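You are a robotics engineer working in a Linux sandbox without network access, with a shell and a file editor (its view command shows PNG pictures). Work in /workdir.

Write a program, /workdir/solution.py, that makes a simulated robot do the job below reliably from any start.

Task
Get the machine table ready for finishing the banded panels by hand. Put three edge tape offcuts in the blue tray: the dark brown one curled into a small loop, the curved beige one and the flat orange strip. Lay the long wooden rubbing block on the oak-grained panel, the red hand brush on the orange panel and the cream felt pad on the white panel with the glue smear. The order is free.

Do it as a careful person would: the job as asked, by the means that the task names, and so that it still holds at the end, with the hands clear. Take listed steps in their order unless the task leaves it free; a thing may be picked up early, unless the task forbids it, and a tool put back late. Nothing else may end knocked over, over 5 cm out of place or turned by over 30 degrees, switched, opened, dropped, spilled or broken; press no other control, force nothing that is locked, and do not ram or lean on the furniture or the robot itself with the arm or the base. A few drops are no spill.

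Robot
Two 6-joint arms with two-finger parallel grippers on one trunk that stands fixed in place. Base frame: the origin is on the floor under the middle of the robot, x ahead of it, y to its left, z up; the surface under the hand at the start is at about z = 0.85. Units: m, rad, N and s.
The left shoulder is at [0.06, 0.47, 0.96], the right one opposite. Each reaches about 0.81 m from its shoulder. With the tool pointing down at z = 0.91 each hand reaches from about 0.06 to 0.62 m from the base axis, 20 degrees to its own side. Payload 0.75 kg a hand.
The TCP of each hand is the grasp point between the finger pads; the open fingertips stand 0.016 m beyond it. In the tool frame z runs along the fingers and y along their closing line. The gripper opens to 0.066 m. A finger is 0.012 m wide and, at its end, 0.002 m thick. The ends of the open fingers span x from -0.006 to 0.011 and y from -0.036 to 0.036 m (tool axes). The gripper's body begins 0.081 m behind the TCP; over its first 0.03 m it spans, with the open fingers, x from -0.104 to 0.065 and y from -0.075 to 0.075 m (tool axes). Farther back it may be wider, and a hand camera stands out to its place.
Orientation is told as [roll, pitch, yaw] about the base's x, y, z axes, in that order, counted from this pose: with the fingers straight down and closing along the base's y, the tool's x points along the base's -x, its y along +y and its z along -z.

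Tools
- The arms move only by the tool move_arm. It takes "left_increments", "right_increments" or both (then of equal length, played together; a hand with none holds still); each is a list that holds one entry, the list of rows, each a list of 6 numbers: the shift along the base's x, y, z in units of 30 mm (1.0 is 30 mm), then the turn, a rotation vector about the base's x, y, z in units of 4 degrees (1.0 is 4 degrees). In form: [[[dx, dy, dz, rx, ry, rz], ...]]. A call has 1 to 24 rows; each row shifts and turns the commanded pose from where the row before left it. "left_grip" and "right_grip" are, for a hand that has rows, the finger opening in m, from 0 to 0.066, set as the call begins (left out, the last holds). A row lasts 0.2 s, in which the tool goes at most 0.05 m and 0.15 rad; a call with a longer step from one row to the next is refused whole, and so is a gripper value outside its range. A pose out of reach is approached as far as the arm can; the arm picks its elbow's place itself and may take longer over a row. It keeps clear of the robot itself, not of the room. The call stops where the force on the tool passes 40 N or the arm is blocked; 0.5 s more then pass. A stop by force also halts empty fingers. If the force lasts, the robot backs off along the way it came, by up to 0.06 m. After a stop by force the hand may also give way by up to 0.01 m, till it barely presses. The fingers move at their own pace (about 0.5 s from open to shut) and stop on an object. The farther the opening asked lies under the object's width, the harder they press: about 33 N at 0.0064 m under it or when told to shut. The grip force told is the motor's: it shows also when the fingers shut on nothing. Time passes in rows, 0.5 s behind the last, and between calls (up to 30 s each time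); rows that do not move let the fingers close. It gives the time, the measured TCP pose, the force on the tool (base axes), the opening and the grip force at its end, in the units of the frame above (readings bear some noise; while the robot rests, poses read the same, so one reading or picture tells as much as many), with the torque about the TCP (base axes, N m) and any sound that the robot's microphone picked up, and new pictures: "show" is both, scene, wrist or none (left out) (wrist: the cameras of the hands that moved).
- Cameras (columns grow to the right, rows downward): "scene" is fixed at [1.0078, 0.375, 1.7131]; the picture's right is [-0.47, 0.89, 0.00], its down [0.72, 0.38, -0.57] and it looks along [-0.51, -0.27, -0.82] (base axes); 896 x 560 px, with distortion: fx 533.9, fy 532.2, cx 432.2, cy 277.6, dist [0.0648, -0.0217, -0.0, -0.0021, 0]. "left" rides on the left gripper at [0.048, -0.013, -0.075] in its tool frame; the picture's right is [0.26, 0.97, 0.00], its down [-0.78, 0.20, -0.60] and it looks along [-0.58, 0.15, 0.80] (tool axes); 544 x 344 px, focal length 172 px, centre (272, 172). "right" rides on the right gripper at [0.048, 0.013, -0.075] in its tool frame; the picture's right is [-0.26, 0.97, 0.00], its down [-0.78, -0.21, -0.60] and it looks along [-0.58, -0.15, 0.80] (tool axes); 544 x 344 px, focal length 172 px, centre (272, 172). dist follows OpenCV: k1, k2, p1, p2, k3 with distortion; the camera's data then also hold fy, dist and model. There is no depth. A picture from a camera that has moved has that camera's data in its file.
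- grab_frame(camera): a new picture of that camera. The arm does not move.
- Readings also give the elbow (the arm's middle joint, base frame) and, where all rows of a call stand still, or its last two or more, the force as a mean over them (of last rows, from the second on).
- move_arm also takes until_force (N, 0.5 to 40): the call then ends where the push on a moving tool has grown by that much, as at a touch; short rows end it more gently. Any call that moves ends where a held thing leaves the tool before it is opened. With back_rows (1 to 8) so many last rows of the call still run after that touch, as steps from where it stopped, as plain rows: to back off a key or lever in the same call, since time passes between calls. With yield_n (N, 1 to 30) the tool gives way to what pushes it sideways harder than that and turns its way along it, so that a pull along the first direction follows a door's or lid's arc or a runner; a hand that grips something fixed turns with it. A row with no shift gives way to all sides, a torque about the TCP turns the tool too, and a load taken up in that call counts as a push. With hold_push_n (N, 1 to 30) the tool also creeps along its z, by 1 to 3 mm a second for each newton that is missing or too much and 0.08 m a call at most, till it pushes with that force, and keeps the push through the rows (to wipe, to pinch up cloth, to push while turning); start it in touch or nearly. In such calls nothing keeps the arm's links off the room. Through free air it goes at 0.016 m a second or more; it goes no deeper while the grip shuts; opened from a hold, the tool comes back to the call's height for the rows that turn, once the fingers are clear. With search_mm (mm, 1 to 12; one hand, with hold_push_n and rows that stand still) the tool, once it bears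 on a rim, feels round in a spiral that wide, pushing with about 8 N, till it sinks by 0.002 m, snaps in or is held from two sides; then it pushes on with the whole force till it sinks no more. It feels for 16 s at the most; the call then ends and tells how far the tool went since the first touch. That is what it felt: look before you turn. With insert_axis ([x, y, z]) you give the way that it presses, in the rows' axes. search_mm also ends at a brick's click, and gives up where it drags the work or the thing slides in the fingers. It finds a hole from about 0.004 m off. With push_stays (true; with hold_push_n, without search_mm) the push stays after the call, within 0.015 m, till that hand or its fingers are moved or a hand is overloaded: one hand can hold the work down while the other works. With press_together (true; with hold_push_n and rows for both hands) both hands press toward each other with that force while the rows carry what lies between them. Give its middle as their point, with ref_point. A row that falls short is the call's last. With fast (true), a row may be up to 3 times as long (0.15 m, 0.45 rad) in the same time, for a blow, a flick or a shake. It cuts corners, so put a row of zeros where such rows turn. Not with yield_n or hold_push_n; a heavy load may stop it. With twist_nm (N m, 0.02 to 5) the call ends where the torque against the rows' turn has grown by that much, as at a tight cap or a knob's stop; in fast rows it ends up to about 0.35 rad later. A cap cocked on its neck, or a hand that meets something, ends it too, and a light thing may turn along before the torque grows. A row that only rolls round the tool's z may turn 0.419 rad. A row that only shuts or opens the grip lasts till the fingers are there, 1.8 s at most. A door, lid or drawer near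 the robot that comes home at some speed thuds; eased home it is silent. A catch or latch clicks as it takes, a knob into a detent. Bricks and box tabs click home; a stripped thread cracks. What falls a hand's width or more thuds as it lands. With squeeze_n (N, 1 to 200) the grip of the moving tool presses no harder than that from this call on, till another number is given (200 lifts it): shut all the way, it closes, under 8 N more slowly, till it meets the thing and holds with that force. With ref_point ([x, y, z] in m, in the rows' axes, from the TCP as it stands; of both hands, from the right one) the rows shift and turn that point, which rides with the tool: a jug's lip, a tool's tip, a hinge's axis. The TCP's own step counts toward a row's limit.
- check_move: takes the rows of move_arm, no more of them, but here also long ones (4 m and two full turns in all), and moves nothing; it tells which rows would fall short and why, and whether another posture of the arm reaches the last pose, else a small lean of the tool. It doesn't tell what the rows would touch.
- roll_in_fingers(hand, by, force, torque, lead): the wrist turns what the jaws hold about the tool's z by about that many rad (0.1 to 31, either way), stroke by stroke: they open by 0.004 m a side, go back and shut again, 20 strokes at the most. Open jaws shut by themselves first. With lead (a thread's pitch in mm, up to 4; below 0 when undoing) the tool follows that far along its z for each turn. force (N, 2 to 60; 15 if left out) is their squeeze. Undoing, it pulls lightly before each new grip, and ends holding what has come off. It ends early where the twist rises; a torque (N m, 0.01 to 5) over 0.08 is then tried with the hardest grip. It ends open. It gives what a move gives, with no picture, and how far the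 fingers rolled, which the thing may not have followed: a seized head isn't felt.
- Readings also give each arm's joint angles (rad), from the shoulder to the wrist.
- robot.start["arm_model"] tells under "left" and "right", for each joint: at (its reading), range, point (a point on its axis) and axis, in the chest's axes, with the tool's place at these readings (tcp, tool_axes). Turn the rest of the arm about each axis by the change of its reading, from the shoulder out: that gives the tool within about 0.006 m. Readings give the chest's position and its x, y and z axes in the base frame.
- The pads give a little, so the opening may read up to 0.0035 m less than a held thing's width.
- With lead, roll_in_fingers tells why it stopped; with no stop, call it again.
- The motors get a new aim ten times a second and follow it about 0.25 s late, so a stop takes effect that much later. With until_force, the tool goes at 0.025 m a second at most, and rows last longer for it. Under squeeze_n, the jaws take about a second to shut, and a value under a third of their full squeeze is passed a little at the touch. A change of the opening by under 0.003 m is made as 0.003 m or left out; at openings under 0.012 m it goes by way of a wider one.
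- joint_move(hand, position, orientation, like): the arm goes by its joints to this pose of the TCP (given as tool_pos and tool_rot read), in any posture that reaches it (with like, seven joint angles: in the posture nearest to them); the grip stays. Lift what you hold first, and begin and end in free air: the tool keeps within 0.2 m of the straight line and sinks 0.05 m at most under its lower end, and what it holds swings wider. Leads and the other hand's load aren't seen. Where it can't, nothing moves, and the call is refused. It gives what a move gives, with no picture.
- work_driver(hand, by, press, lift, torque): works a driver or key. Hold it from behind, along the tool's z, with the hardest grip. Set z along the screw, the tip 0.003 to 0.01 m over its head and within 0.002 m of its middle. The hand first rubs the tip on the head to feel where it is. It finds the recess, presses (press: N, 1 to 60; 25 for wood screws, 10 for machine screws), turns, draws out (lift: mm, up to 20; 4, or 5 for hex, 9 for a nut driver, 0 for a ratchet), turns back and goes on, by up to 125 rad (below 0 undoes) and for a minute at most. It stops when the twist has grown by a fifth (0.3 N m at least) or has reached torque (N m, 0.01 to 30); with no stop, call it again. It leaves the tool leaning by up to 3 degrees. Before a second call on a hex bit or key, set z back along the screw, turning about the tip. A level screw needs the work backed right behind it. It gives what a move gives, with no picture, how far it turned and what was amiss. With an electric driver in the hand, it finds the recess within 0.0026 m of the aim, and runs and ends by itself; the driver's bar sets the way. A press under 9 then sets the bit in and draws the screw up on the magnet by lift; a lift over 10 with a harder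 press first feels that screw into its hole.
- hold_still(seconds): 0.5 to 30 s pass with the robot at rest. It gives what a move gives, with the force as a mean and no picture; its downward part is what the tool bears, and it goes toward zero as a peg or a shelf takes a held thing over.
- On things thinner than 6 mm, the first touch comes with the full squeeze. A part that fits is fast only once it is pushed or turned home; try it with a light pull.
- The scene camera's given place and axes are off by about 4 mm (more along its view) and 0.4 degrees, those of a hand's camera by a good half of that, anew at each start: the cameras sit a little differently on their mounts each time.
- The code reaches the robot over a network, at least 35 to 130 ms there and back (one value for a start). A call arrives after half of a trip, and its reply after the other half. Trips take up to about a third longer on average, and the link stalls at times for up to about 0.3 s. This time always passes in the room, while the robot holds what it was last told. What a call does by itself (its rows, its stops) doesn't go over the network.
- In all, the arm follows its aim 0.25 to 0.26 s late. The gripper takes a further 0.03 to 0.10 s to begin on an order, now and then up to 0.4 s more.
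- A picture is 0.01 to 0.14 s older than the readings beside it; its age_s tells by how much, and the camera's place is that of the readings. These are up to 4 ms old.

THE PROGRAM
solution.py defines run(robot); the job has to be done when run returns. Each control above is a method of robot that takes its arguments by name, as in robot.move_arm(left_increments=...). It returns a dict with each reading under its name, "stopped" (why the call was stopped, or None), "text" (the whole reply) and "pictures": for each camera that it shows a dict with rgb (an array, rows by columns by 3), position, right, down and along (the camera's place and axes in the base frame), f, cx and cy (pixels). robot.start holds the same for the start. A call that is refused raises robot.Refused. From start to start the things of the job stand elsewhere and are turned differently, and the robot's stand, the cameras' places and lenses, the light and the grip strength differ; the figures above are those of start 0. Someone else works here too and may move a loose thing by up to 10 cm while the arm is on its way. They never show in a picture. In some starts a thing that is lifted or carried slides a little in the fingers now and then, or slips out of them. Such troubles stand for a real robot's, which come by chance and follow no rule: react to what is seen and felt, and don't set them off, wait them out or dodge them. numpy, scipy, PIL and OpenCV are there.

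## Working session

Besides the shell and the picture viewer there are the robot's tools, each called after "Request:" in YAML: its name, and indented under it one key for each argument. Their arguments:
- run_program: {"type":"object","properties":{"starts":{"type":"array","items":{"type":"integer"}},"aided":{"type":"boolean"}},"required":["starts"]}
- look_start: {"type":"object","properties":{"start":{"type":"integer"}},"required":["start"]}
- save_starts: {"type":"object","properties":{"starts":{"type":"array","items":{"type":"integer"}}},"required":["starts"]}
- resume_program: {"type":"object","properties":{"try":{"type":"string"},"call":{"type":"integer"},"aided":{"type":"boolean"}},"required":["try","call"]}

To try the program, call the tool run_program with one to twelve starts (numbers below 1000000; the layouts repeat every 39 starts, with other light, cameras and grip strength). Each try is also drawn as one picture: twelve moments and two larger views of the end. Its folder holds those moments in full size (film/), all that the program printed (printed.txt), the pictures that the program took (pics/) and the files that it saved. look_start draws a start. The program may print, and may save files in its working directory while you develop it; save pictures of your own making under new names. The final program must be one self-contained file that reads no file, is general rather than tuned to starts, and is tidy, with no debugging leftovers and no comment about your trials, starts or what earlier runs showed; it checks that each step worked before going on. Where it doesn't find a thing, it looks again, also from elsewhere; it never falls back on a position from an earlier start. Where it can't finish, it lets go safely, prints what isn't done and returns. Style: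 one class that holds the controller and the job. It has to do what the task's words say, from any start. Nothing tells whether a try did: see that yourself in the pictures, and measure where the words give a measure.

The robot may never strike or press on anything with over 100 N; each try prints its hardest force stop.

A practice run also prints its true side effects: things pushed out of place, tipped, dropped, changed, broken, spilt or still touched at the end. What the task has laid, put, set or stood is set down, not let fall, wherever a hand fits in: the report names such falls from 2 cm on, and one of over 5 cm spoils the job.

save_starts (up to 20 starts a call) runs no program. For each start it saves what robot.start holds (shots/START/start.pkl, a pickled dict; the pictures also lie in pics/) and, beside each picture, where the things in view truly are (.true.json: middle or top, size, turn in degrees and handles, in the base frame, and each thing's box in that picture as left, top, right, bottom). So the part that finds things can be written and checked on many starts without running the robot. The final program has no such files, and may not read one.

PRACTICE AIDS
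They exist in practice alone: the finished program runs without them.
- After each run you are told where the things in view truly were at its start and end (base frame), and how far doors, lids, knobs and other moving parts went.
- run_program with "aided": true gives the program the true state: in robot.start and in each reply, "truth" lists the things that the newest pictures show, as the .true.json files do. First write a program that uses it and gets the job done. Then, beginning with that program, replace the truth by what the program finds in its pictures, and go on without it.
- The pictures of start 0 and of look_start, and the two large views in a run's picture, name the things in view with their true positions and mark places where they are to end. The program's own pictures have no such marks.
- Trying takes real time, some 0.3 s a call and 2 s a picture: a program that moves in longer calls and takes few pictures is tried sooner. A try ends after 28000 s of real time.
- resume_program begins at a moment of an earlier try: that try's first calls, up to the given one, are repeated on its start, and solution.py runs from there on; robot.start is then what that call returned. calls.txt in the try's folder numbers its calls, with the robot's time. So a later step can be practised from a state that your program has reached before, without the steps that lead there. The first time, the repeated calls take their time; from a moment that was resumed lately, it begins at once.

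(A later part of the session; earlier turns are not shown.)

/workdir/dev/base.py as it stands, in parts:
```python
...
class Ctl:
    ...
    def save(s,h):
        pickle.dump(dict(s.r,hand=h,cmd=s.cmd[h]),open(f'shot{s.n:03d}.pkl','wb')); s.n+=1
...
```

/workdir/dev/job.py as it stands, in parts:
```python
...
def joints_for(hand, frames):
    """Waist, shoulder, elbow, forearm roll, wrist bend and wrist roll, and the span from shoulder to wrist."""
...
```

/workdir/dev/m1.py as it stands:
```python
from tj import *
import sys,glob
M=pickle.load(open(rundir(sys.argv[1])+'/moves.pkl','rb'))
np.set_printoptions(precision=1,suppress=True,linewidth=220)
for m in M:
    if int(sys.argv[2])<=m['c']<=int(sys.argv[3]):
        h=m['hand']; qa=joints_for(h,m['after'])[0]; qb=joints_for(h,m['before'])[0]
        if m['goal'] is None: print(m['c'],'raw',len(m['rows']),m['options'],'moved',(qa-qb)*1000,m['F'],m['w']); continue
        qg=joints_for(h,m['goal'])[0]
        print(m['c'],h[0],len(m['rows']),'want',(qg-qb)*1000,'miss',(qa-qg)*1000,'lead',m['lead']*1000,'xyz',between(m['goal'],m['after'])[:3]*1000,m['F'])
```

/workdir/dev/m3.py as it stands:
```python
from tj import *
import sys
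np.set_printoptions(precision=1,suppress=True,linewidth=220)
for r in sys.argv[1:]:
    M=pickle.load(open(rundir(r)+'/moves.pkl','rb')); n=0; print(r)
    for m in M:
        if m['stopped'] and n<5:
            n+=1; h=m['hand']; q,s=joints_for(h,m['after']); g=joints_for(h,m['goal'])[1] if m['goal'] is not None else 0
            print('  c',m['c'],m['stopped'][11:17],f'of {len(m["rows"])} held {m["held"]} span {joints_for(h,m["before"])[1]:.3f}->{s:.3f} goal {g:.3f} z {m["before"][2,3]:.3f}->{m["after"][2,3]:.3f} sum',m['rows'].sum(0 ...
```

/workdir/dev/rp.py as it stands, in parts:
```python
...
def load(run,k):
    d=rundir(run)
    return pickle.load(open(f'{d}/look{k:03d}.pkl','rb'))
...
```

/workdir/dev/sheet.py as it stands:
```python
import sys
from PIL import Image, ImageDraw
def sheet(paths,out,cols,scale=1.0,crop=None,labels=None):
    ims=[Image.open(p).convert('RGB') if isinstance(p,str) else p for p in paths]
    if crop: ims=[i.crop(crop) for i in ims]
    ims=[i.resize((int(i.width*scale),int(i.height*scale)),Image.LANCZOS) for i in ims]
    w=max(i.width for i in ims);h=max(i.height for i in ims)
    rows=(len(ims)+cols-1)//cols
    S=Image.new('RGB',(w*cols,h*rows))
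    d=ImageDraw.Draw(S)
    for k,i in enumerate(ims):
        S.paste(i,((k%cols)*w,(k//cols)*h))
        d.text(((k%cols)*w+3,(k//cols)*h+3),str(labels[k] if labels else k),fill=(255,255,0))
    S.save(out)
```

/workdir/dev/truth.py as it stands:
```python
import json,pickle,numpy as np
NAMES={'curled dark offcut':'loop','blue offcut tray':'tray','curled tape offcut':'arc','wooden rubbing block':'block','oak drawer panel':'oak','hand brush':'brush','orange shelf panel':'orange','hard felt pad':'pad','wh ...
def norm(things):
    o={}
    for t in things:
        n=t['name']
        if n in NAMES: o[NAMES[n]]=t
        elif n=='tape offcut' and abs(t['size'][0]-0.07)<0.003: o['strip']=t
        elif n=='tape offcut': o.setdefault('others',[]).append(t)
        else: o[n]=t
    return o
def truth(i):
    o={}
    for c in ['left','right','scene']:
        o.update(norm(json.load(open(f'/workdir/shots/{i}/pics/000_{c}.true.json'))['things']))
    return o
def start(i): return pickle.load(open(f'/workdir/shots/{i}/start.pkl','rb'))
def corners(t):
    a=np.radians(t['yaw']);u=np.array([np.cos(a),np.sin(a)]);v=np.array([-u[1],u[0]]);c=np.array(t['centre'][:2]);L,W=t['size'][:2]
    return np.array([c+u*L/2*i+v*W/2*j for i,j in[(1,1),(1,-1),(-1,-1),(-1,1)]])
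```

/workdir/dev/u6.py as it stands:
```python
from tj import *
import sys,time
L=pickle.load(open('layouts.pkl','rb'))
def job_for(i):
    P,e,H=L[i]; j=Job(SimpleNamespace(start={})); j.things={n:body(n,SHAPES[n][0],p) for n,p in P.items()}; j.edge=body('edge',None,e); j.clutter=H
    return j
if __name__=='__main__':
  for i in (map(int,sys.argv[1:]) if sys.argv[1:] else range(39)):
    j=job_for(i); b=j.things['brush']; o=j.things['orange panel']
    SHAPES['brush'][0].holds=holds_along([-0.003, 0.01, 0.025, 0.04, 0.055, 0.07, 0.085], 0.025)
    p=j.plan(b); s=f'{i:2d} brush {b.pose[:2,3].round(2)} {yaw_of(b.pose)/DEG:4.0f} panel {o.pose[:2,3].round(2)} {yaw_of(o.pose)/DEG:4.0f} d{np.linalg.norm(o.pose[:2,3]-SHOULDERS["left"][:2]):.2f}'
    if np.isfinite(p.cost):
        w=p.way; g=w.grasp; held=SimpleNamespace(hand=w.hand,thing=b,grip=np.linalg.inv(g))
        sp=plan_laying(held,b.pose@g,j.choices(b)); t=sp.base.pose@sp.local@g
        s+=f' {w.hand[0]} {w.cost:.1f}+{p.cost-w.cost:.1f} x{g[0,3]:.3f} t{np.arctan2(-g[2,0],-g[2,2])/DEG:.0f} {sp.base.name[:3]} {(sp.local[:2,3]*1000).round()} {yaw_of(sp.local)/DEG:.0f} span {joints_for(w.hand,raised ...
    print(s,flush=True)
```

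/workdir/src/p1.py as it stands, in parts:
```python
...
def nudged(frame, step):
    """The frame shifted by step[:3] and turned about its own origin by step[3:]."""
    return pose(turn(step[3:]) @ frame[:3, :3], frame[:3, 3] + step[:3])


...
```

```bash
cd /workdir/dev; export OMP_NUM_THREADS=1 OPENBLAS_NUM_THREADS=1; python m3.py 17:9 17:26 17:2 17:29 17:13 17:30; time python u6.py
```

```text
17:9
  c 161 row 1  of 1 held brush span 0.603->0.602 goal 0.601 z 1.013->1.012 sum [ 1.3  3.6 29.4] F [-14.9, 8.7, -4.0]
  c 165 row 5  of 5 held brush span 0.603->0.589 goal 0.581 z 1.018->0.941 sum [  7.1  -5.4 -52.6] F [-33.2, 16.6, -6.0]
  c 166 row 1  of 1 held brush span 0.589->0.589 goal 0.591 z 0.941->0.940 sum [ 0.3 -0.5 20.1] F [-9.4, 4.5, -2.1]
  c 170 row 5  of 5 held brush span 0.592->0.591 goal 0.581 z 0.951->0.947 sum [-2.6  4.2 12.1] F [-33.5, 16.0, -5.5]
  c 174 row 4  of 4 held brush span 0.593->0.589 goal 0.584 z 0.956->0.940 sum [-3.2  4.5 17.3] F [-28.5, 13.8, -7.2]
17:26
  c 24 row 1  of 1 held brush span 0.600->0.597 goal 0.594 z 0.979->0.963 sum [ 0.3  5.4 17.3] F [-6.2, 3.3, -4.2]
  c 29 row 4  of 4 held brush span 0.599->0.593 goal 0.589 z 0.967->0.947 sum [-0.3  1.4 10.3] F [-30.6, 13.0, -7.0]
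  c 34 row 5  of 5 held brush span 0.598->0.592 goal 0.590 z 0.962->0.941 sum [ 0.5 15.2 -3. ] F [-29.1, 13.4, -6.7]
  c 38 row 5  of 5 held brush span 0.596->0.593 goal 0.590 z 0.947->0.952 sum [ 0.9  5.  34.7] F [-30.3, 14.1, -6.4]
  c 43 row 4  of 4 held brush span 0.597->0.593 goal 0.591 z 0.964->0.950 sum [-3.   1.1 -1. ] F [-29.0, 13.0, -5.6]
17:2
  c 177 row 5  of 10 held brush span 0.606->0.604 goal 0.571 z 1.066->0.920 sum [  24.8   -5.3 -124.3] F [5.7, -2.2, -10.8]
  c 183 row 3  of 4 held brush span 0.605->0.605 goal 0.604 z 0.934->0.922 sum [12.6 -1.7 60.9] F [-1.0, 0.7, 0.5]
  c 198 row 2  of 2 held brush span 0.606->0.606 goal 0.608 z 0.916->0.904 sum [-0.6  3.  12.8] F [4.9, -2.3, -2.7]
  c 205 row 3  of 3 held brush span 0.606->0.603 goal 0.612 z 0.966->0.873 sum [  1.9  11.9 -47.7] F [-0.4, 0.8, -6.4]
  c 218 row 4  of 4 held brush span 0.605->0.594 goal 0.565 z 0.977->0.924 sum [ -4.9  -0.5 -34.8] F [-30.8, 10.6, -3.5]
17:29
  c 148 row 1  of 1 held loop span 0.599->0.596 goal 0.593 z 0.947->0.937 sum [-2.8 -3.7 18.4] F [-12.3, 13.1, -4.1]
  c 153 row 4  of 4 held loop span 0.599->0.593 goal 0.590 z 0.957->0.932 sum [ -1.9   9.2 -14.1] F [-19.9, 21.1, -5.3]
  c 157 row 4  of 4 held loop span 0.595->0.592 goal 0.589 z 0.940->0.936 sum [-2.7  2.1 21.4] F [-21.7, 22.1, -5.6]
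  c 161 row 4  of 4 held loop span 0.594->0.592 goal 0.590 z 0.943->0.934 sum [ 3.1  1.  19. ] F [-20.6, 20.3, -6.0]
  c 165 row 4  of 4 held loop span 0.595->0.591 goal 0.590 z 0.944->0.933 sum [-3.9  1.  17.2] F [-19.0, 19.8, -6.1]
17:13
  c 38 row 23 of 29 held None span 0.597->0.589 goal 0.570 z 1.051->0.984 sum [-280.8 -449.5  -46.2] F [-17.6, 19.7, -8.7]
17:30
  c 26 row 6  of 15 held brush span 0.603->0.594 goal 0.570 z 1.114->1.039 sum [  43.8  -31.  -190.8] F [-25.0, 15.9, -13.3]
  c 109 row 1  of 4 held None span 0.409->0.408 goal 0.000 z 0.868->0.868 sum [0. 0. 0.] F [-1.7, -0.7, 1.0]
 0 brush [0.39 0.3 ]  -88 panel [0.63 0.21] -155 d0.63 l 0.9+0.6 x0.027 t35 ora [ 0. -8.] -22 span 0.529
 1 brush [0.39 0.37]  -26 panel [0.72 0.17]   35 d0.72 l 1.4+4.7 x-0.005 t35 ora [-82.  34.] -45 span 0.568
 2 brush [0.44 0.36] -105 panel [0.78 0.23]   65 d0.76 l 2.7+7.6 x0.089 t50 ora [-23. -42.] 90 span 0.579
 3 brush [0.43 0.27]   90 panel [0.63 0.29]   -3 d0.60 l 0.6+0.4 x0.025 t25 ora [-0. -0.] 158 span 0.523
 4 brush [0.37 0.32]  -25 panel [0.69 0.23]  173 d0.67 l 1.4+1.5 x-0.005 t35 ora [35. -8.] 158 span 0.547
 5 brush [0.41 0.23]    3 panel [0.73 0.15] -174 d0.75 l 1.4+4.4 x-0.005 t35 ora [ 82. -34.] 142 span 0.566
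 6 brush [0.42 0.28]  -84 panel [0.74 0.16]  156 d0.75 l 2.9+2.0 x0.058 t45 ora [12. -0.] -0 span 0.557
 7 brush [0.45 0.34]  -93 panel [0.67 0.22]  -21 d0.66 l 1.1+0.7 x0.028 t40 ora [ 0. -0.] -173 span 0.533
 8 brush [0.38 0.33]    2 panel [0.71 0.27] -155 d0.68 l 1.4+1.9 x-0.005 t35 ora [ 35. -17.] 150 span 0.558
 9 brush [0.51 0.23]  109 panel [0.75 0.13]   66 d0.77 l 0.4+13.4 x0.029 t-5 edg [140. 180.] -30 span 0.502
10 brush [0.44 0.24]  163 panel [0.68 0.16]   90 d0.69 l 2.0+2.6 x0.088 t40 ora [-35.  -8.] 38 span 0.547
11 brush [0.48 0.38]  -86 panel [0.69 0.24] -117 d0.67 l 2.3+3.0 x0.073 t45 ora [-23.   8.] -38 span 0.563
12 brush [0.4  0.38]  -95 panel [0.62 0.21]   90 d0.62 l 0.9+1.3 x0.027 t35 ora [0. 8.] 23 span 0.544
13 brush [0.41 0.47]   -9 panel [0.75 0.42]  -79 d0.69 l 1.3+4.1 x-0.005 t35 ora [-23. -42.] 52 span 0.563
14 brush [0.37 0.53]  -22 panel [0.75 0.43]   25 d0.70 l 2.4+1.0 x0.043 t40 ora [-12.   9.] 158 span 0.536
15 brush [0.46 0.4 ]  -72 panel [0.73 0.23]  -20 d0.71 l 2.2+0.8 x0.058 t45 ora [0. 0.] -172 span 0.538
16 brush [0.49 0.28]  -75 panel [0.73 0.13]  -86 d0.75 l 2.3+7.4 x-0.004 t30 ora [-82. -51.] 60 span 0.588
17 brush [0.39 0.27]   21 panel [0.73 0.2 ]  152 d0.72 l 2.7+1.0 x0.058 t45 ora [0. 0.] 0 span 0.545
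18 brush [0.29 0.38]  -80 panel [0.54 0.23]    6 d0.53 l 0.4+0.5 x0.023 t10 ora [0. 0.] 172 span 0.524
19 brush [0.36 0.36] -119 panel [0.63 0.26] -152 d0.61 l 0.6+0.6 x0.026 t30 ora [ 0. -8.] -22 span 0.527
20 brush [0.36 0.26]   19 panel [0.68 0.21]   -2 d0.67 l 1.4+0.9 x0.028 t40 ora [-12.   9.] 158 span 0.529
21 brush [0.5 0.3]  -75 panel [0.76 0.19]    6 d0.76 l 1.6+5.0 x-0.005 t35 ora [-93.  25.] -38 span 0.573
22 brush [0.5  0.39]  -88 panel [0.75 0.23] -146 d0.73 l 2.6+1.6 x0.073 t45 ora [12. -0.] -30 span 0.555
23 brush [0.38 0.22]  -23 panel [0.66 0.11]   90 d0.70 l 1.3+3.6 x-0.005 t35 ora [58. 34.] -135 span 0.555
24 brush [0.45 0.26]   86 panel [0.71 0.17] -156 d0.72 l 1.9+1.5 x0.073 t40 ora [12.  0.] -30 span 0.547
25 brush [0.4  0.22]    6 panel [0.73 0.17]   -1 d0.73 l 1.5+3.9 x-0.005 t35 ora [-82.  25.] -38 span 0.558
26 brush [0.51 0.29]   93 panel [0.74 0.21]  149 d0.72 l 1.9+4.1 x0.013 t40 ora [12. 17.] 15 span 0.591
27 brush [0.48 0.17]   94 panel [0.75 0.14]  145 d0.77 l 1.7+4.2 x0.058 t40 ora [12. 17.] 8 span 0.592
28 brush [0.43 0.21]  -94 panel [0.68 0.24] -152 d0.66 l 1.7+1.3 x0.027 t35 ora [12. -8.] -22 span 0.553
29 brush [0.5  0.39]  -88 panel [0.77 0.2 ] -132 d0.76 l 4.0+4.5 x0.089 t50 ora [23.  8.] -38 span 0.587
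30 brush [0.33 0.3 ]  -16 panel [0.7  0.17] -157 d0.71 l 1.2+3.0 x0.091 t-25 ora [12. -9.] -22 span 0.575
31 brush [0.44 0.29]  -47 panel [0.72 0.12]  179 d0.75 l 1.4+4.3 x-0.005 t35 ora [ 82. -25.] 142 span 0.571
32 brush [0.35 0.21]  -14 panel [0.7  0.17]  173 d0.70 l 1.4+2.7 x-0.005 t35 ora [58. -9.] 150 span 0.556
33 brush [0.38 0.34]   18 panel [0.74 0.23]    0 d0.72 l 2.1+1.6 x0.043 t40 ora [-12.   9.] 158 span 0.554
34 brush [0.44 0.36]  -89 panel [0.68 0.24]  168 d0.66 l 1.1+0.6 x0.028 t40 ora [ 0. -0.] 0 span 0.528
35 brush [0.36 0.28]  -11 panel [0.75 0.23]   93 d0.73 l 1.4+6.0 x-0.005 t35 ora [35. 51.] -120 span 0.576
36 brush [0.5  0.48] -106 panel [0.77 0.4 ] -151 d0.71 l 1.6+0.9 x0.058 t40 ora [12. -8.] -22 span 0.538
37 brush [0.5  0.41]  -87 panel [0.78 0.22]  166 d0.76 l 2.9+1.1 x0.088 t45 ora [0. 0.] 0 span 0.551
38 brush [0.37 0.39]  -76 panel [0.63 0.27]  139 d0.60 l 0.7+0.6 x0.025 t25 ora [-0.  0.] 22 span 0.523
real	0m58.599s
user	0m55.932s
sys	0m2.656s
```

```bash
cd /workdir/dev; export OMP_NUM_THREADS=1 OPENBLAS_NUM_THREADS=1; cat > m5.py <<'E'
from tj import *
import sys,glob
R=[]
for d in sum([glob.glob(f'/workdir/runs/{int(a):03d}_*') for a in sys.argv[1:]],[]):
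    o=[]
    for m in pickle.load(open(d+'/moves.pkl','rb')):
        h=m['hand']; a=joints_for(h,m['after'])[1]; t=joints_for(h,nudged(m['after'],m['error']))[1]
        if a>.555 and m['after'][2,3]<.97: o.append((a-t)*1000)
    if o: print(d[-12:],len(o),np.percentile(o,[0,50,100]).round(1))
E
python m5.py 14 15 17; grep -n -A60 'PLAN loop' ../runs/017_start16/log.txt | cut -c1-220 | tail -90
```

```text
s/014_start5 13 [ 9.9 10.  13.4]
s/014_start1 16 [0.2 0.9 3.9]
/014_start27 30 [-2.2  5.7  9.4]
/015_start27 22 [ 2.6  6.  16.8]
s/015_start5 17 [-14.5  11.6  13.7]
s/015_start1 25 [-2.2  6.7  9.5]
/017_start15 17 [ 4.7  9.2 18.9]
/017_start16 47 [1.2 2.5 5.2]
s/017_start9 72 [-2.2 -1.5  6.6]
s/017_start2 73 [ 2.4 15.9 25.9]
/017_start11 13 [-2.6  2.3  8.1]
/017_start13 19 [ 4.7  6.7 10.2]
/017_start26 49 [-3.9  0.7  2.3]
/017_start30 9 [2.1 2.5 2.5]
/017_start29 67 [-0.5  6.9  9.7]
/017_start35 21 [3.4 4.1 8.3]
141:PLAN loop c184 cost 3.2 (0.8) left at [14.9 -23.3] tilt 30 open 0.022 
142-  #59 c190 l t297 z0.977 err[-3.9 -3.8 1.5][-0.9 -0.1 0.3] d3.4 tra:.93/.5 oak:1.00/.2 bru:.99/.1 loo:.95/.7 cur:.83/.4
143-    settle x2 miss[-0.2 0.4 -0.5][0.2 0.1 -0.1] F[-7.0, 12.2, 0.2]
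144-  #60 c193 l t301 z0.899 err[-4.3 -3.4 1.6][-0.8 -0.2 0.9] d0.6 tra:.87/.2 oak:.99/.2 blo:.83/.2 loo:.82/.9
145-    settle x1 miss[-0.8 -0.6 0.8][-0.2 0.2 0.0] F[3.5, -3.1, 5.6]
146-    closed 0.0027 33.1
147-  #61 c197 l t305 z0.898 err[-4.8 -3.7 0.9][-0.6 -0.3 0.9] d0.9 dgrip[0.2 1.2 0.5][0.3 0.2 0.1] w0.0027 tra:.85/.2 loo:.90/.5
148-      load true tilt 1 z [0.876, 0.895] | mine tilt 1 z 0.875 0.894
149-LAY loop c 197
150-  #62 c200 l t310 z0.952 err[-0.9 -2.3 2.8][-1.1 -0.4 -0.6] d4.5 w0.0027 tra:.95/.3 ora:1.00/.1 whi:.97/.4 bru:.84/.2 str:.98/.6 loo:.95/.5 cur:.89/.4
151-      load true tilt 1 z [0.929, 0.949] | mine tilt 1 z 0.930 0.948
152-    settle x4 miss[1.5 -1.1 1.7][-0.3 -0.2 -0.1] F[3.7, -3.8, 12.0]
153-  #63 c205 l t315 z0.894 err[-0.9 -1.0 2.1][-1.0 -0.2 -0.3] d1.5 w0.0029 tra:.74/.4 whi:.98/.3 str:.74/.4 loo:.47/.5 cur:1.00/.3
154-      load true tilt 9 z [0.867, 0.9] | mine tilt 0 z 0.872 0.890
155-    settle x1 miss[1.7 -0.6 6.6][-0.4 -0.5 0.2] F[11.3, -8.6, 18.9]
156-    find loop near  False 
157-  #64 c210 l t321 z0.934 err[-0.7 -1.9 2.4][-1.0 -0.2 -0.6] d1.0 tra:.97/.3 ora:1.00/.2 str:.94/.7 loo:.29/.9 cur:.90/.9
158-RECOVER c 210 None the loop is not seen where it was laid
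159-    force [21.3, -20.9, 4.5] c 213 span 0.578
160-SURVEY
161-    find strip near  False 
162-    find loop near  False 
163-  #65 c216 scene edge 0.2250 -0.2 tra:.91/1.0 ora:.88/1.0 oak:.91/.9 whi:.99/1.0 bru:.96/1.0 blo:.95/1.0 pad:.84/1.0 str:.25/.9 loo:.42/1.0 cur:.61/.9
164-  #66 c217 l t334 z1.075 err[-1.5 -1.3 3.8][-1.0 -1.6 -0.4] d1.7 tra:.85/.2 ora:.67/.9 oak:.86/.2 bru:.96/1.0
165-  #67 c218 r t335 z1.072 err[0.9 -0.4 2.2][1.8 -0.0 1.3] d4.9 tra:.85/.2 ora:.97/.4 oak:.93/.9 whi:.99/.7 bru:.97/.3 blo:.92/1.0 pad:.59/1.0
166-    find strip near  False 
167-    find strip near  False 
168-    find strip near  False 
169-    find strip near thorough False 
170-    find strip near thorough False 
171-    find strip near thorough False 
172-    find loop near  False 
173-  #68 c221 r t342 z1.004 err[1.2 -5.0 -0.1][0.7 0.8 1.3] d5.1 tra:.98/.5 ora:.97/.4 oak:1.00/.4 bru:.98/.7 blo:.98/.5 str:.41/.3 loo:.31/1.0 cur:.61/.7
174-    find strip near thorough False 
175-real time 547 cpu 32
```

```bash
cd /workdir/runs/017_start16; ls | head -20; ls film; python - <<'E'
from PIL import Image
ims=[Image.open(f'fit{k:03d}.jpg') for k in (62,63,64,68)]
W,H=ims[0].size
s=Image.new('RGB',(W*3,H*3))
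for i,im in enumerate(ims): s.paste(im.resize((W*3//2,H*3//2)),((i%2)*W*3//2,(i//2)*H*3//2))
s.save('/workdir/view/a.png')
E
```

```text
calls.txt
film
film.png
fit000.jpg
fit001.jpg
fit002.jpg
fit003.jpg
fit004.jpg
fit005.jpg
fit006.jpg
fit007.jpg
fit008.jpg
fit009.jpg
fit010.jpg
fit011.jpg
fit012.jpg
fit013.jpg
fit014.jpg
fit015.jpg
fit016.jpg
00_0s.png
01_17s.png
02_35s.png
03_72s.png
04_100s.png
05_125s.png
06_151s.png
07_184s.png
08_204s.png
09_247s.png
10_296s.png
11_349s.png
```

View /workdir/view/a.png

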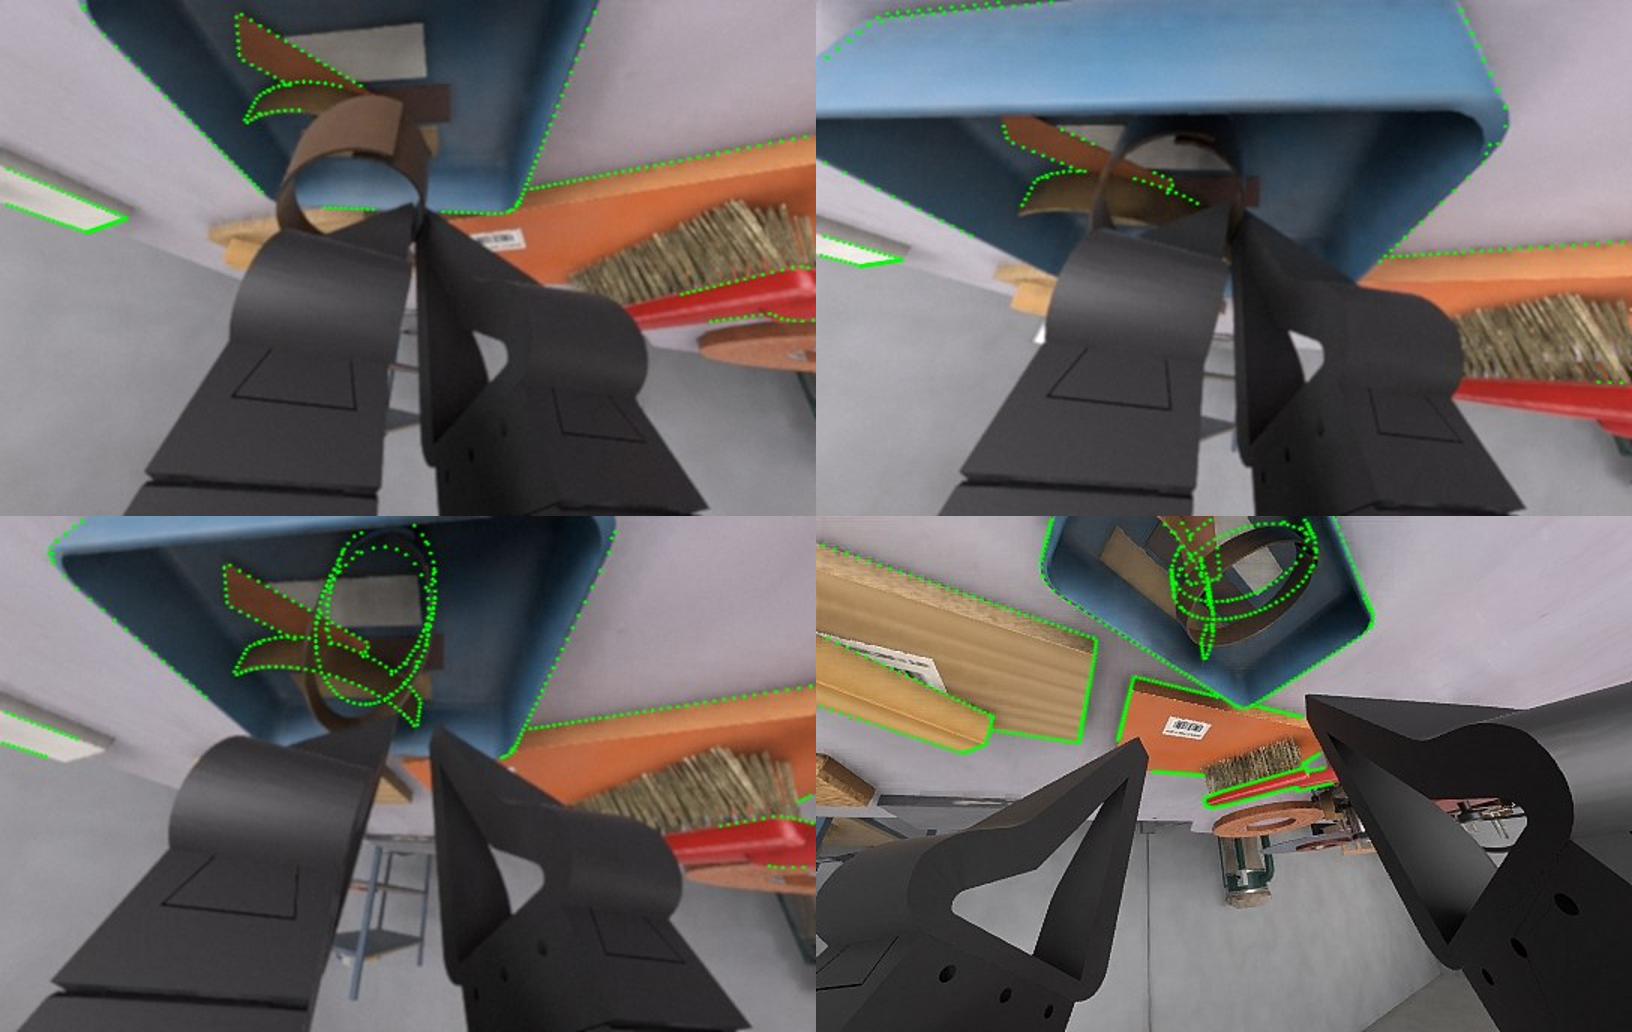

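```bash
cd /workdir/runs; cut -c1-200 017_start16/log.txt | sed -n 1,140p | grep -n -B6 -A12 'strip is not where' | head -80
```

```text
79-      load true tilt 0 z [0.847, 0.851] | mine tilt 0 z 0.850 0.852
80-      overhang 21.9
81-  #30 c108 r t163 z0.915 err[2.4 -7.7 -1.3][0.2 2.1 0.7] d3.5 oak:.99/.4 whi:.89/.2 blo:.93/.8 str:1.00/1.0
82-  #31 c109 scene edge 0.2250 0.0 tra:.89/1.0 ora:.88/1.0 oak:.88/.9 whi:1.00/1.0 bru:.95/1.0 blo:.92/1.0 pad:.79/1.0 str:.93/1.0 loo:1.00/1.0 cur:.93/1.0
83-PLAN strip c109 cost 3.4 (1.5) right at [-24.4 -0.0] tilt 40 open 0.04 
84-  #32 c113 r t175 z0.977 err[2.4 -7.7 -1.3][0.2 2.1 0.7] d0.0 str:.00/.2
85:RECOVER c 113 None the strip is not where it was seen
86-SURVEY
87-  #33 c117 scene edge 0.2250 -0.2 tra:.89/1.0 ora:.88/1.0 oak:.92/.9 whi:.99/1.0 bru:.96/1.0 blo:.92/1.0 pad:.81/1.0 str:.92/1.0 loo:.99/1.0 cur:.93/1.0
88-  #34 c118 l t186 z1.070 err[-1.0 -1.2 2.5][-1.2 -1.4 -0.4] d1.1 tra:.85/.3 ora:.67/.9 oak:.90/.2 bru:.97/1.0 str:.78/.7 loo:.98/1.0 cur:.96/.7
89-    find pad near  False 
90-  #35 c119 r t186 z1.081 err[0.7 -1.3 2.6][1.7 -0.1 1.4] d7.7 tra:.87/.4 ora:.99/.4 oak:.92/.9 whi:1.00/.7 bru:.95/.3 blo:.93/1.0 pad:.45/1.0 str:.72/.2 loo:.94/1.0 cur:.98/1.0
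91-  #36 c120 scene edge 0.2250 -0.2 tra:.87/1.0 ora:.88/1.0 oak:.86/.9 whi:.99/1.0 bru:.95/1.0 blo:.94/1.0 pad:.79/1.0 str:.92/1.0 loo:1.00/1.0 cur:.89/1.0
92-PLAN strip c120 cost 3.4 (1.5) right at [-24.4 -0.0] tilt 40 open 0.04 
93-  #37 c123 r t195 z0.975 err[0.7 -1.3 2.6][1.7 -0.1 1.4] d0.0 str:.14/.2
94:RECOVER c 123 None the strip is not where it was seen
95-SURVEY
96-  #38 c127 scene edge 0.2250 -0.2 tra:.90/1.0 ora:.87/1.0 oak:.93/.9 whi:.99/1.0 bru:.96/1.0 blo:.94/1.0 pad:.81/1.0 str:.92/1.0 loo:.99/1.0 cur:.87/1.0
97-  #39 c128 l t205 z1.070 err[-1.6 -1.8 2.9][-1.1 -1.4 -0.3] d1.0 tra:.87/.2 ora:.67/.9 oak:.91/.2 bru:.96/1.0 str:.79/.7 loo:.98/1.0 cur:.96/.7
98-  #40 c129 r t206 z1.076 err[-0.2 -0.3 1.8][1.7 -0.1 1.3] d1.5 tra:.84/.2 ora:.97/.4 oak:.91/.9 whi:1.00/.7 bru:.96/.3 blo:.94/1.0 pad:.61/1.0 str:.96/.3 loo:.99/1.0 cur:.99/1.0
99-  #41 c130 scene edge 0.2250 -0.2 tra:.89/1.0 ora:.88/1.0 oak:.92/.9 whi:.99/1.0 bru:.96/1.0 blo:.94/1.0 pad:.83/1.0 str:.92/1.0 loo:1.00/1.0 cur:.93/1.0
100-PLAN strip c130 cost 3.6 (1.1) right at [-25.9 -0.0] tilt 30 open 0.04 
101-  #42 c134 r t216 z0.978 err[-2.6 -1.2 3.8][3.2 1.1 2.5] d3.3 str:.96/.3
102-    settle x2 miss[0.2 0.2 -0.8][0.1 -0.1 -0.2] F[-7.4, -6.7, 2.5]
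103-  #43 c137 r t220 z0.879 err[-3.2 -0.7 1.8][3.1 1.3 2.4] d2.2 str:.87/.8
104-    settle x2 miss[0.7 0.9 -0.5][0.0 -0.1 -0.1] F[-7.6, -8.9, 0.5]
105-    closed 0.0214 15.1
106-  #44 c142 r t226 z0.887 err[-3.2 -0.7 1.8][3.1 1.3 2.4] d0.0 dgrip[2.3 0.1 9.5][-0.0 11.5 0.7] w0.0214 str:.68/.9
```

```bash
cd /workdir/runs/017_start16; python - <<'E'
from PIL import Image
ims=[Image.open(f'fit{k:03d}.jpg') for k in (32,37,42,43,44,45)]
W,H=ims[0].size
s=Image.new('RGB',(W*3,H*2))
for i,im in enumerate(ims): s.paste(im,((i%3)*W,(i//3)*H))
s.save('/workdir/view/a.png')
E
sed -n 106,125p log.txt | cut -c1-200
```

```text
  #44 c142 r t226 z0.887 err[-3.2 -0.7 1.8][3.1 1.3 2.4] d0.0 dgrip[2.3 0.1 9.5][-0.0 11.5 0.7] w0.0214 str:.68/.9
      load true tilt 17 z [0.862, 0.879] | mine tilt 11 z 0.866 0.880
LAY strip c 142
  #45 c145 r t233 z0.937 err[3.2 -6.1 1.6][1.1 0.4 0.5] d8.3 dgrip[0.1 -0.2 -5.2][-0.2 -14.4 0.6] w0.0214 tra:.97/.3 ora:.98/.2 oak:.98/.3 bru:.89/.2 str:.92/.8
      load true tilt 24 z [0.903, 0.926] | mine tilt 12 z 0.910 0.926
RECOVER c 145 None the strip has shifted in the fingers
  #46 c147 scene edge 0.2250 -0.2 tra:.85/1.0 ora:.87/1.0 oak:.93/.9 whi:.84/1.0 bru:.95/1.0 blo:.92/1.0 pad:.82/1.0 str:.92/.8 loo:1.00/1.0 cur:.92/1.0
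  #47 c148 r t235 z0.948 err[3.6 -5.8 1.7][1.0 0.4 0.8] d0.5 w0.0214 tra:.98/.3 ora:.98/.3 oak:.99/.4 bru:.92/.2 str:.94/.7
      load true tilt 24 z [0.915, 0.938] | mine tilt 12 z 0.922 0.938
LAY strip c 148
  #48 c151 r t239 z0.945 err[2.4 -5.3 -0.7][0.7 1.1 1.2] d2.7 w0.0214 tra:.95/.5 oak:.98/.3 bru:.90/.1 blo:.92/.3 str:.93/.7
      load true tilt 17 z [0.919, 0.935] | mine tilt 3 z 0.927 0.932
    settle x1 miss[-1.5 -1.0 0.0][0.0 -0.0 0.5] F[3.3, 2.3, 5.5]
  #49 c153 r t241 z0.889 err[2.9 -6.5 -1.1][0.6 0.9 0.7] d1.3 w0.0214 tra:.99/.3 str:.59/.7
      load true tilt 18 z [0.862, 0.879] | mine tilt 4 z 0.870 0.876
    settle x1 miss[0.3 -0.3 0.3][-0.0 -0.0 -0.1] F[-15.0, -17.3, 0.8]
  #50 c158 r t247 z0.925 err[3.0 -5.8 -0.6][0.7 1.1 0.8] d0.9 tra:.96/.6 oak:1.00/.1 bru:.93/.3 blo:.93/.2 str:1.00/.7
  #51 c159 scene edge 0.2250 -0.2 tra:.84/1.0 ora:.88/1.0 oak:.88/.9 whi:.98/1.0 bru:.96/1.0 blo:.94/1.0 pad:.82/1.0 str:.86/1.0 loo:.99/1.0 cur:.87/1.0
PLAN curve c159 cost 3.5 (0.9) right at [-14.3 10.8] tilt 35 open 0.022 
  #52 c162 r t254 z0.976 err[0.4 -8.0 -3.8][-0.1 1.1 0.3] d4.7 tra:.93/.4 oak:.96/.4 bru:1.00/.2 blo:.94/.2 str:.99/.2 loo:.97/.6 cur:.97/.7
```

View /workdir/view/a.png

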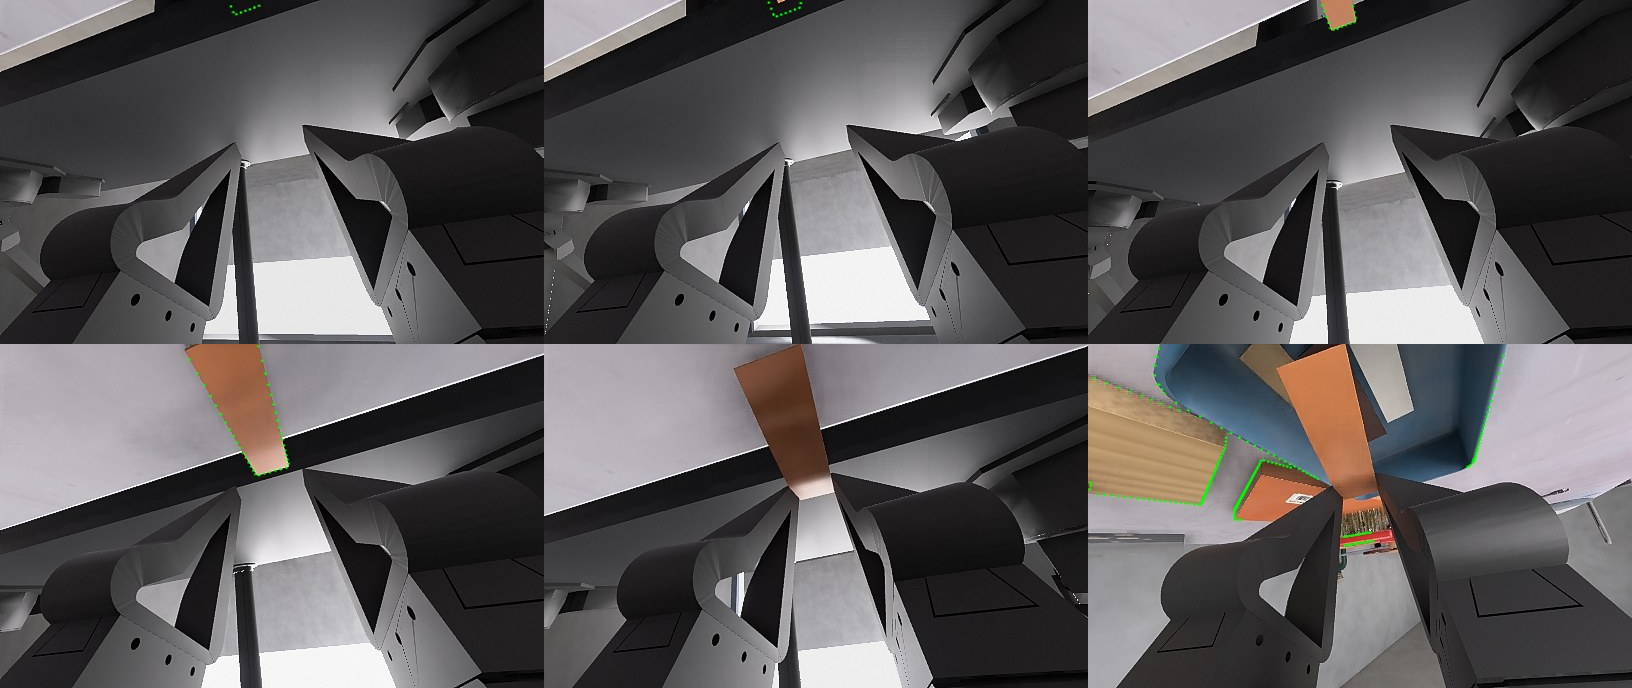

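```bash
cd /workdir/runs; grep -n -B10 -A8 'RECOVER' 017_start30/log.txt | cut -c1-220 | head -90; cd ../dev; python m1.py 17:30 105 112; sed -n 107,112p ../runs/017_start30/calls.txt | cut -c1-400
```

```text
9-  #5 c14 l t29 z0.954 err[1.3 3.7 -7.3][0.8 -1.4 -0.9] d0.5 ora:.99/.2 bru:.96/.5 loo:.98/.7
10-    settle x2 miss[-1.0 -0.6 -0.1][-0.1 0.1 -0.1] F[-18.0, 9.1, -2.5]
11-    closed 0.0356 33.0
12-  #6 c20 l t36 z0.939 err[1.5 4.3 -3.3][1.6 -1.3 -0.7] d4.1 dgrip[0.4 0.8 1.1][0.0 -0.4 0.1] w0.0356 bru:.97/.4 loo:.98/.7
13-      load true tilt 0 z [0.879, 0.958] | mine tilt 1 z 0.881 0.962
14-LAY brush c 20
15-    force [-22.7, 14.2, -15.9] c 24 span 0.603
16-  #7 c25 l t48 z1.114 err[0.3 2.3 -0.1][1.1 -1.1 -0.0] d4.0 w0.0356 tra:.55/.2 ora:.98/.3 oak:1.00/.6 whi:1.00/.2 bru:.99/.4 cur:.94/.5
17-      load true tilt 4 z [1.038, 1.134] | mine tilt 3 z 1.053 1.125
18-    force [-25.0, 15.9, -13.3] c 26 span 0.594
19:RECOVER c 26 stopped in row 6 (left hand): the force on the tool passed its limit at 40 N (the readings are from after the stop); the commanded pose is now the measured one stopped in row 6 (left hand): the force on t
20-    force [-29.8, 18.6, -16.0] c 27 span 0.594
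21-    force [-30.3, 19.4, -17.4] c 28 span 0.597
22-  #8 c29 scene edge 0.2240 0.0 tra:.92/1.0 ora:.92/1.0 oak:1.00/1.0 whi:.71/1.0 bru:.99/.4 blo:.92/1.0 pad:.93/1.0 str:.92/1.0 loo:.99/1.0 cur:.89/.8
23-    force [-28.7, 18.0, -15.8] c 30 span 0.597
24-  #9 c30 l t54 z1.049 err[0.6 1.6 0.1][1.2 -1.2 -0.2] d0.7 w0.0356 tra:.95/.1 ora:.98/.4 oak:1.00/.6 bru:.99/.4 loo:.96/.3 cur:.87/.4
25-      load true tilt 6 z [0.966, 1.071] | mine tilt 4 z 0.986 1.055
26-LAY brush c 30
27-    force [30.6, -20.0, 1.5] c 31 span 0.572
--
61-  #21 c75 r t118 z0.983 err[6.7 -5.2 -2.0][-3.6 -2.1 -0.2] d11.4 tra:.84/.3 whi:.99/.9 pad:.95/1.0 str:1.00/1.0
62-    settle x2 miss[-0.6 0.3 -1.3][-0.2 0.3 -0.2] F[-8.7, -11.5, -1.3]
63-  #22 c78 r t122 z0.907 err[4.7 -6.2 -1.1][-3.6 -1.7 0.9] d2.4 whi:.96/.8 pad:.94/1.0 str:1.00/1.0 cur:1.00/.2
64-    settle x1 miss[0.4 -0.1 1.6][0.2 -0.3 0.3] F[1.5, 0.7, 6.8]
65-    closed 0.0446 9.3
66-  #23 c82 r t128 z0.899 err[4.1 -6.1 -1.9][-3.5 -1.8 0.8] d1.0 w0.0432 whi:1.00/.5 pad:.42/.7 str:.90/.4 cur:1.00/.1
67-      load true tilt 1 z [0.876, 0.902] | mine tilt 0 z 0.876 0.902
68-LAY pad c 82
69-  #24 c85 r t135 z0.925 err[-2.4 -3.3 -1.0][-3.7 0.7 1.3] d7.1 dgrip[0.9 -1.8 18.9][-0.5 -0.8 -0.7] w0.0432 whi:.79/.4 pad:.72/.8
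70-      load true tilt 3 z [0.902, 0.931] | mine tilt 3 z 0.883 0.911
71:RECOVER c 85 None the pad has shifted in the fingers
72-  #25 c87 scene edge 0.2250 0.0 tra:.93/1.0 ora:.88/.8 oak:.99/.9 whi:.64/1.0 bru:.86/1.0 blo:.97/1.0 pad:.72/.8 str:.91/1.0 loo:1.00/1.0 cur:.92/.8
73-  #26 c88 r t137 z0.930 err[-1.3 -3.4 -1.5][-4.1 0.5 0.3] d1.2 w0.0432 whi:.77/.4 pad:.74/.8
74-      load true tilt 4 z [0.907, 0.937] | mine tilt 3 z 0.888 0.916
75-LAY pad c 88
76-  #27 c91 r t140 z0.944 err[-1.0 -3.2 -2.0][-3.8 0.8 0.0] d0.6 w0.0432 whi:.75/.4 pad:.70/.8
77-      load true tilt 1 z [0.922, 0.948] | mine tilt 0 z 0.902 0.928
78-    settle x2 miss[-0.6 0.0 -1.9][0.1 0.4 0.0] F[-14.7, -3.1, -1.2]
79-  #28 c94 r t143 z0.924 err[-1.3 -2.9 -1.6][-3.8 0.7 0.2] d0.6 w0.0432 whi:.76/.4 pad:.75/.8
80-      load true tilt 1 z [0.902, 0.929] | mine tilt 0 z 0.882 0.908
81-    settle x2 miss[0.1 -0.7 -0.9][0.1 -0.2 -0.1] F[2.5, 0.5, 6.1]
82-  #29 c99 r t148 z0.975 err[-0.8 -3.5 -2.0][-4.0 0.7 -0.3] d0.9 oak:.61/.1 whi:.87/.6 pad:.65/1.0
83-  #30 c100 scene edge 0.2250 0.0 tra:.92/1.0 ora:.88/.8 oak:.99/.9 whi:.73/1.0 bru:.86/1.0 blo:.97/1.0 pad:.74/1.0 str:.91/1.0 loo:1.00/1.0 cur:.90/.8
84-PLAN strip c100 cost 0.3 (0.0) right at [19.3 0.0] tilt -0 open 0.04 [('[321.9 -217.4]', 0), ('[238.0 -220.0]', 0)]
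85-  #31 c103 r t155 z0.976 err[1.8 -4.7 -1.7][-3.8 -1.4 -0.4] d2.9 tra:.95/.4 oak:1.00/.4 whi:.99/.5 blo:.89/.4 pad:.70/.4 str:1.00/1.0
86-    settle x2 miss[-0.9 0.3 -0.8][-0.0 0.3 0.2] F[-11.3, -10.0, -1.5]
87-  #32 c106 r t158 z0.882 err[0.1 -4.6 -2.1][-4.1 -1.2 0.6] d1.7 oak:.99/.3 blo:.92/.4 str:1.00/1.0
88-    settle x1 miss[1.8 -0.5 0.5][0.3 0.3 0.1] F[1.3, 2.0, 5.2]
89-    closed 0.022 4.1
90:RECOVER c 109 stopped in row 1 (right hand): the force on the tool passed its limit at 40 N (the readings are from after the stop); the commanded pose is now the measured one stopped in row 1 (right hand): the force o
91-SURVEY
92-  #33 c115 scene edge 0.2250 0.0 tra:.92/1.0 ora:.88/.8 oak:1.00/.9 whi:.76/1.0 bru:.87/1.0 blo:.96/1.0 pad:.74/1.0 str:.92/1.0 loo:1.00/1.0 cur:.91/.8
93-  #34 c116 l t173 z1.075 err[-1.3 4.8 -0.5][2.2 -0.3 -0.1] d4.3 tra:.86/.5 ora:.88/.8 bru:.96/1.0 loo:1.00/1.0 cur:.89/1.0
94-  #35 c117 r t174 z1.072 err[-1.4 -3.2 -7.8][-3.1 1.7 -0.6] d6.1 tra:.90/.4 ora:.96/.4 oak:1.00/.7 whi:.95/.8 bru:.88/.4 blo:.95/1.0 pad:.64/1.0 str:.99/1.0 cur:.99/1.0
95-  #36 c118 scene edge 0.2250 0.0 tra:.92/1.0 ora:.88/.8 oak:.99/.9 whi:.76/1.0 bru:.87/1.0 blo:.97/1.0 pad:.75/1.0 str:.91/1.0 loo:1.00/1.0 cur:.90/.8
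96-PLAN strip c118 cost 0.3 (0.0) right at [19.3 0.0] tilt -0 open 0.04 [('[321.5 -221.1]', 0), ('[238.0 -220.0]', 0)]
97-  #37 c121 r t181 z1.056 err[2.9 -5.0 -1.2][-3.6 -1.5 -1.3] d8.1 tra:.97/.6 oak:1.00/.4 whi:1.00/.7 blo:.96/.3 pad:.78/.7 str:1.00/1.0
98-    settle x2 miss[0.6 0.4 -0.9][-0.1 -0.1 -0.0] F[-10.9, -9.1, -0.4]
105 r 1 want [  4.5   9.4 -10.3  -1.1   3.   -3.5] miss [ 0.6  1.9  0.1  2.7  1.8 -5. ] lead [ 3.  14.  -7.  -2.5  4.  -2. ] xyz [-0.9  0.3 -0.8] [-11.3, -10.0, -1.5]
106 raw 1 {'show': 'wrist'} moved [ 3.1  0.4 -1.4 -2.3  0.   0.2] [-9.9, -9.8, -0.3] 0.0392
107 r 2 want [ -7.8  19.8  24.2   4.3 -54.3  15.9] miss [ -7.4   2.9  -6.    8.7   4.9 -13.1] lead [-3.  14.   7.   2.5 -4.   2. ] xyz [ 1.8 -0.5  0.5] [1.3, 2.0, 5.2]
108 raw 4 {'hold_push_n': 5} moved [ -0.2   2.7   6.6   1.1 -12.4   3.4] [0.3, 0.2, 17.8] 0.0396
109 raw 4 {'squeeze_n': 200, 'hold_push_n': 5} moved [ -5.2  -2.3   2.9 -11.6   8.1  11.5] [-1.7, -0.7, 1.0] 0.022
110 raw 3 {} moved [ 0.  -0.2 -0.1 -0.   0.3  0. ] [-2.1, -0.6, 0.2] 0.0378
111 r 10 want [   0.  -145.7 -204.7  -11.9  349.5   28.8] miss [ -1.1  15.7   3.5   2.8 -11.   -1.6] lead [  0.  -14.   -7.   -2.5   4.    2. ] xyz [ 1.2  1.  -7.2] [0.7, -0.4, -8.7]
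112 r 1 want [  1.1 -15.7  -3.5  -2.8  11.    1.6] miss [ 5.3  2.4 -5.  -4.9  4.5  7.6] lead [  3.  -14.   -7.   -2.5   4.    2. ] xyz [-0.4  1.2  0.5] [0.9, 0.3, -8.8]
107 159.5 s move_arm
108 160.9 s move_arm
109 161.7 s move_arm
110 162.8 s move_arm
111 165.4 s move_arm
112 166.2 s move_arm
```

```bash
cd /workdir/dev; export OMP_NUM_THREADS=1 OPENBLAS_NUM_THREADS=1; cat v3.py rp.py; python v3.py 17:30 22 23 24 28
```

```text
from rp import *
from sheet import sheet
import sys
run=sys.argv[1]; ks=[int(a) for a in sys.argv[2:]]
ims=[]
for k in ks:
    j,h,rep=job_at(run,k); g=j.held and j.held.grip; v=j.look(h)
    print(k,h,summary(j), (between(np.linalg.inv(g),np.linalg.inv(j.held.grip))*np.repeat([1000,1/DEG],3)).round(1) if j.held else '')
    ims.append(draw(v,list(j.things.values())))
sheet(ims,'/workdir/view/a.png',3,labels=ks)
"""offline replay of saved looks"""
from tj import *
import glob
class Fake:
    class Refused(Exception): pass
    def __init__(s,rep): s.start=rep
    def move_arm(s,**k): return s.start
def load(run,k):
    d=rundir(run)
    return pickle.load(open(f'{d}/look{k:03d}.pkl','rb'))
def looks(run): return sorted(int(p[-7:-4]) for p in glob.glob(rundir(run)+'/look*.pkl'))
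def job_at(run,k):
    h,s,rep=load(run,k)
    j=Job(Fake(rep)); s=dict(s); th=s.pop('things'); held=s.pop('held')
    for a,v in s.items():
        if hasattr(j,a) and (getattr(j,a) is None or type(getattr(j,a))==type(v)): setattr(j,a,v)
    j.things={n:body(n,SHAPES[n][i],p) for n,(i,p) in th.items()}
    if held: j.held=SimpleNamespace(hand=held[0],thing=j.things[held[1]],grip=held[2]); j.held.thing.pose=j.tool(h)@held[2]
    return j,h,rep
def replay(run,k):
    j,h,rep=job_at(run,k); v=j.look(h); return j,h,v,rep
def summary(j): return ' '.join(f'{t.name[:3]}:{t.match:.2f}/{t.share:.1f}' for t in j.things.values() if t.share>.12).replace('0.','.')
22 right whi:.96/.8 pad:.94/1.0 str:1.00/1.0 cur:1.00/.2 
23 right whi:1.00/.5 pad:.42/.7 str:.90/.4 cur:1.00/.1 [0. 0. 0. 0. 0. 0.]
24 right whi:.79/.4 pad:.72/.8 [ 0.9 -1.8 18.9 -0.5 -0.8 -0.7]
28 right whi:.76/.4 pad:.75/.8 [0. 0. 0. 0. 0. 0.]
```

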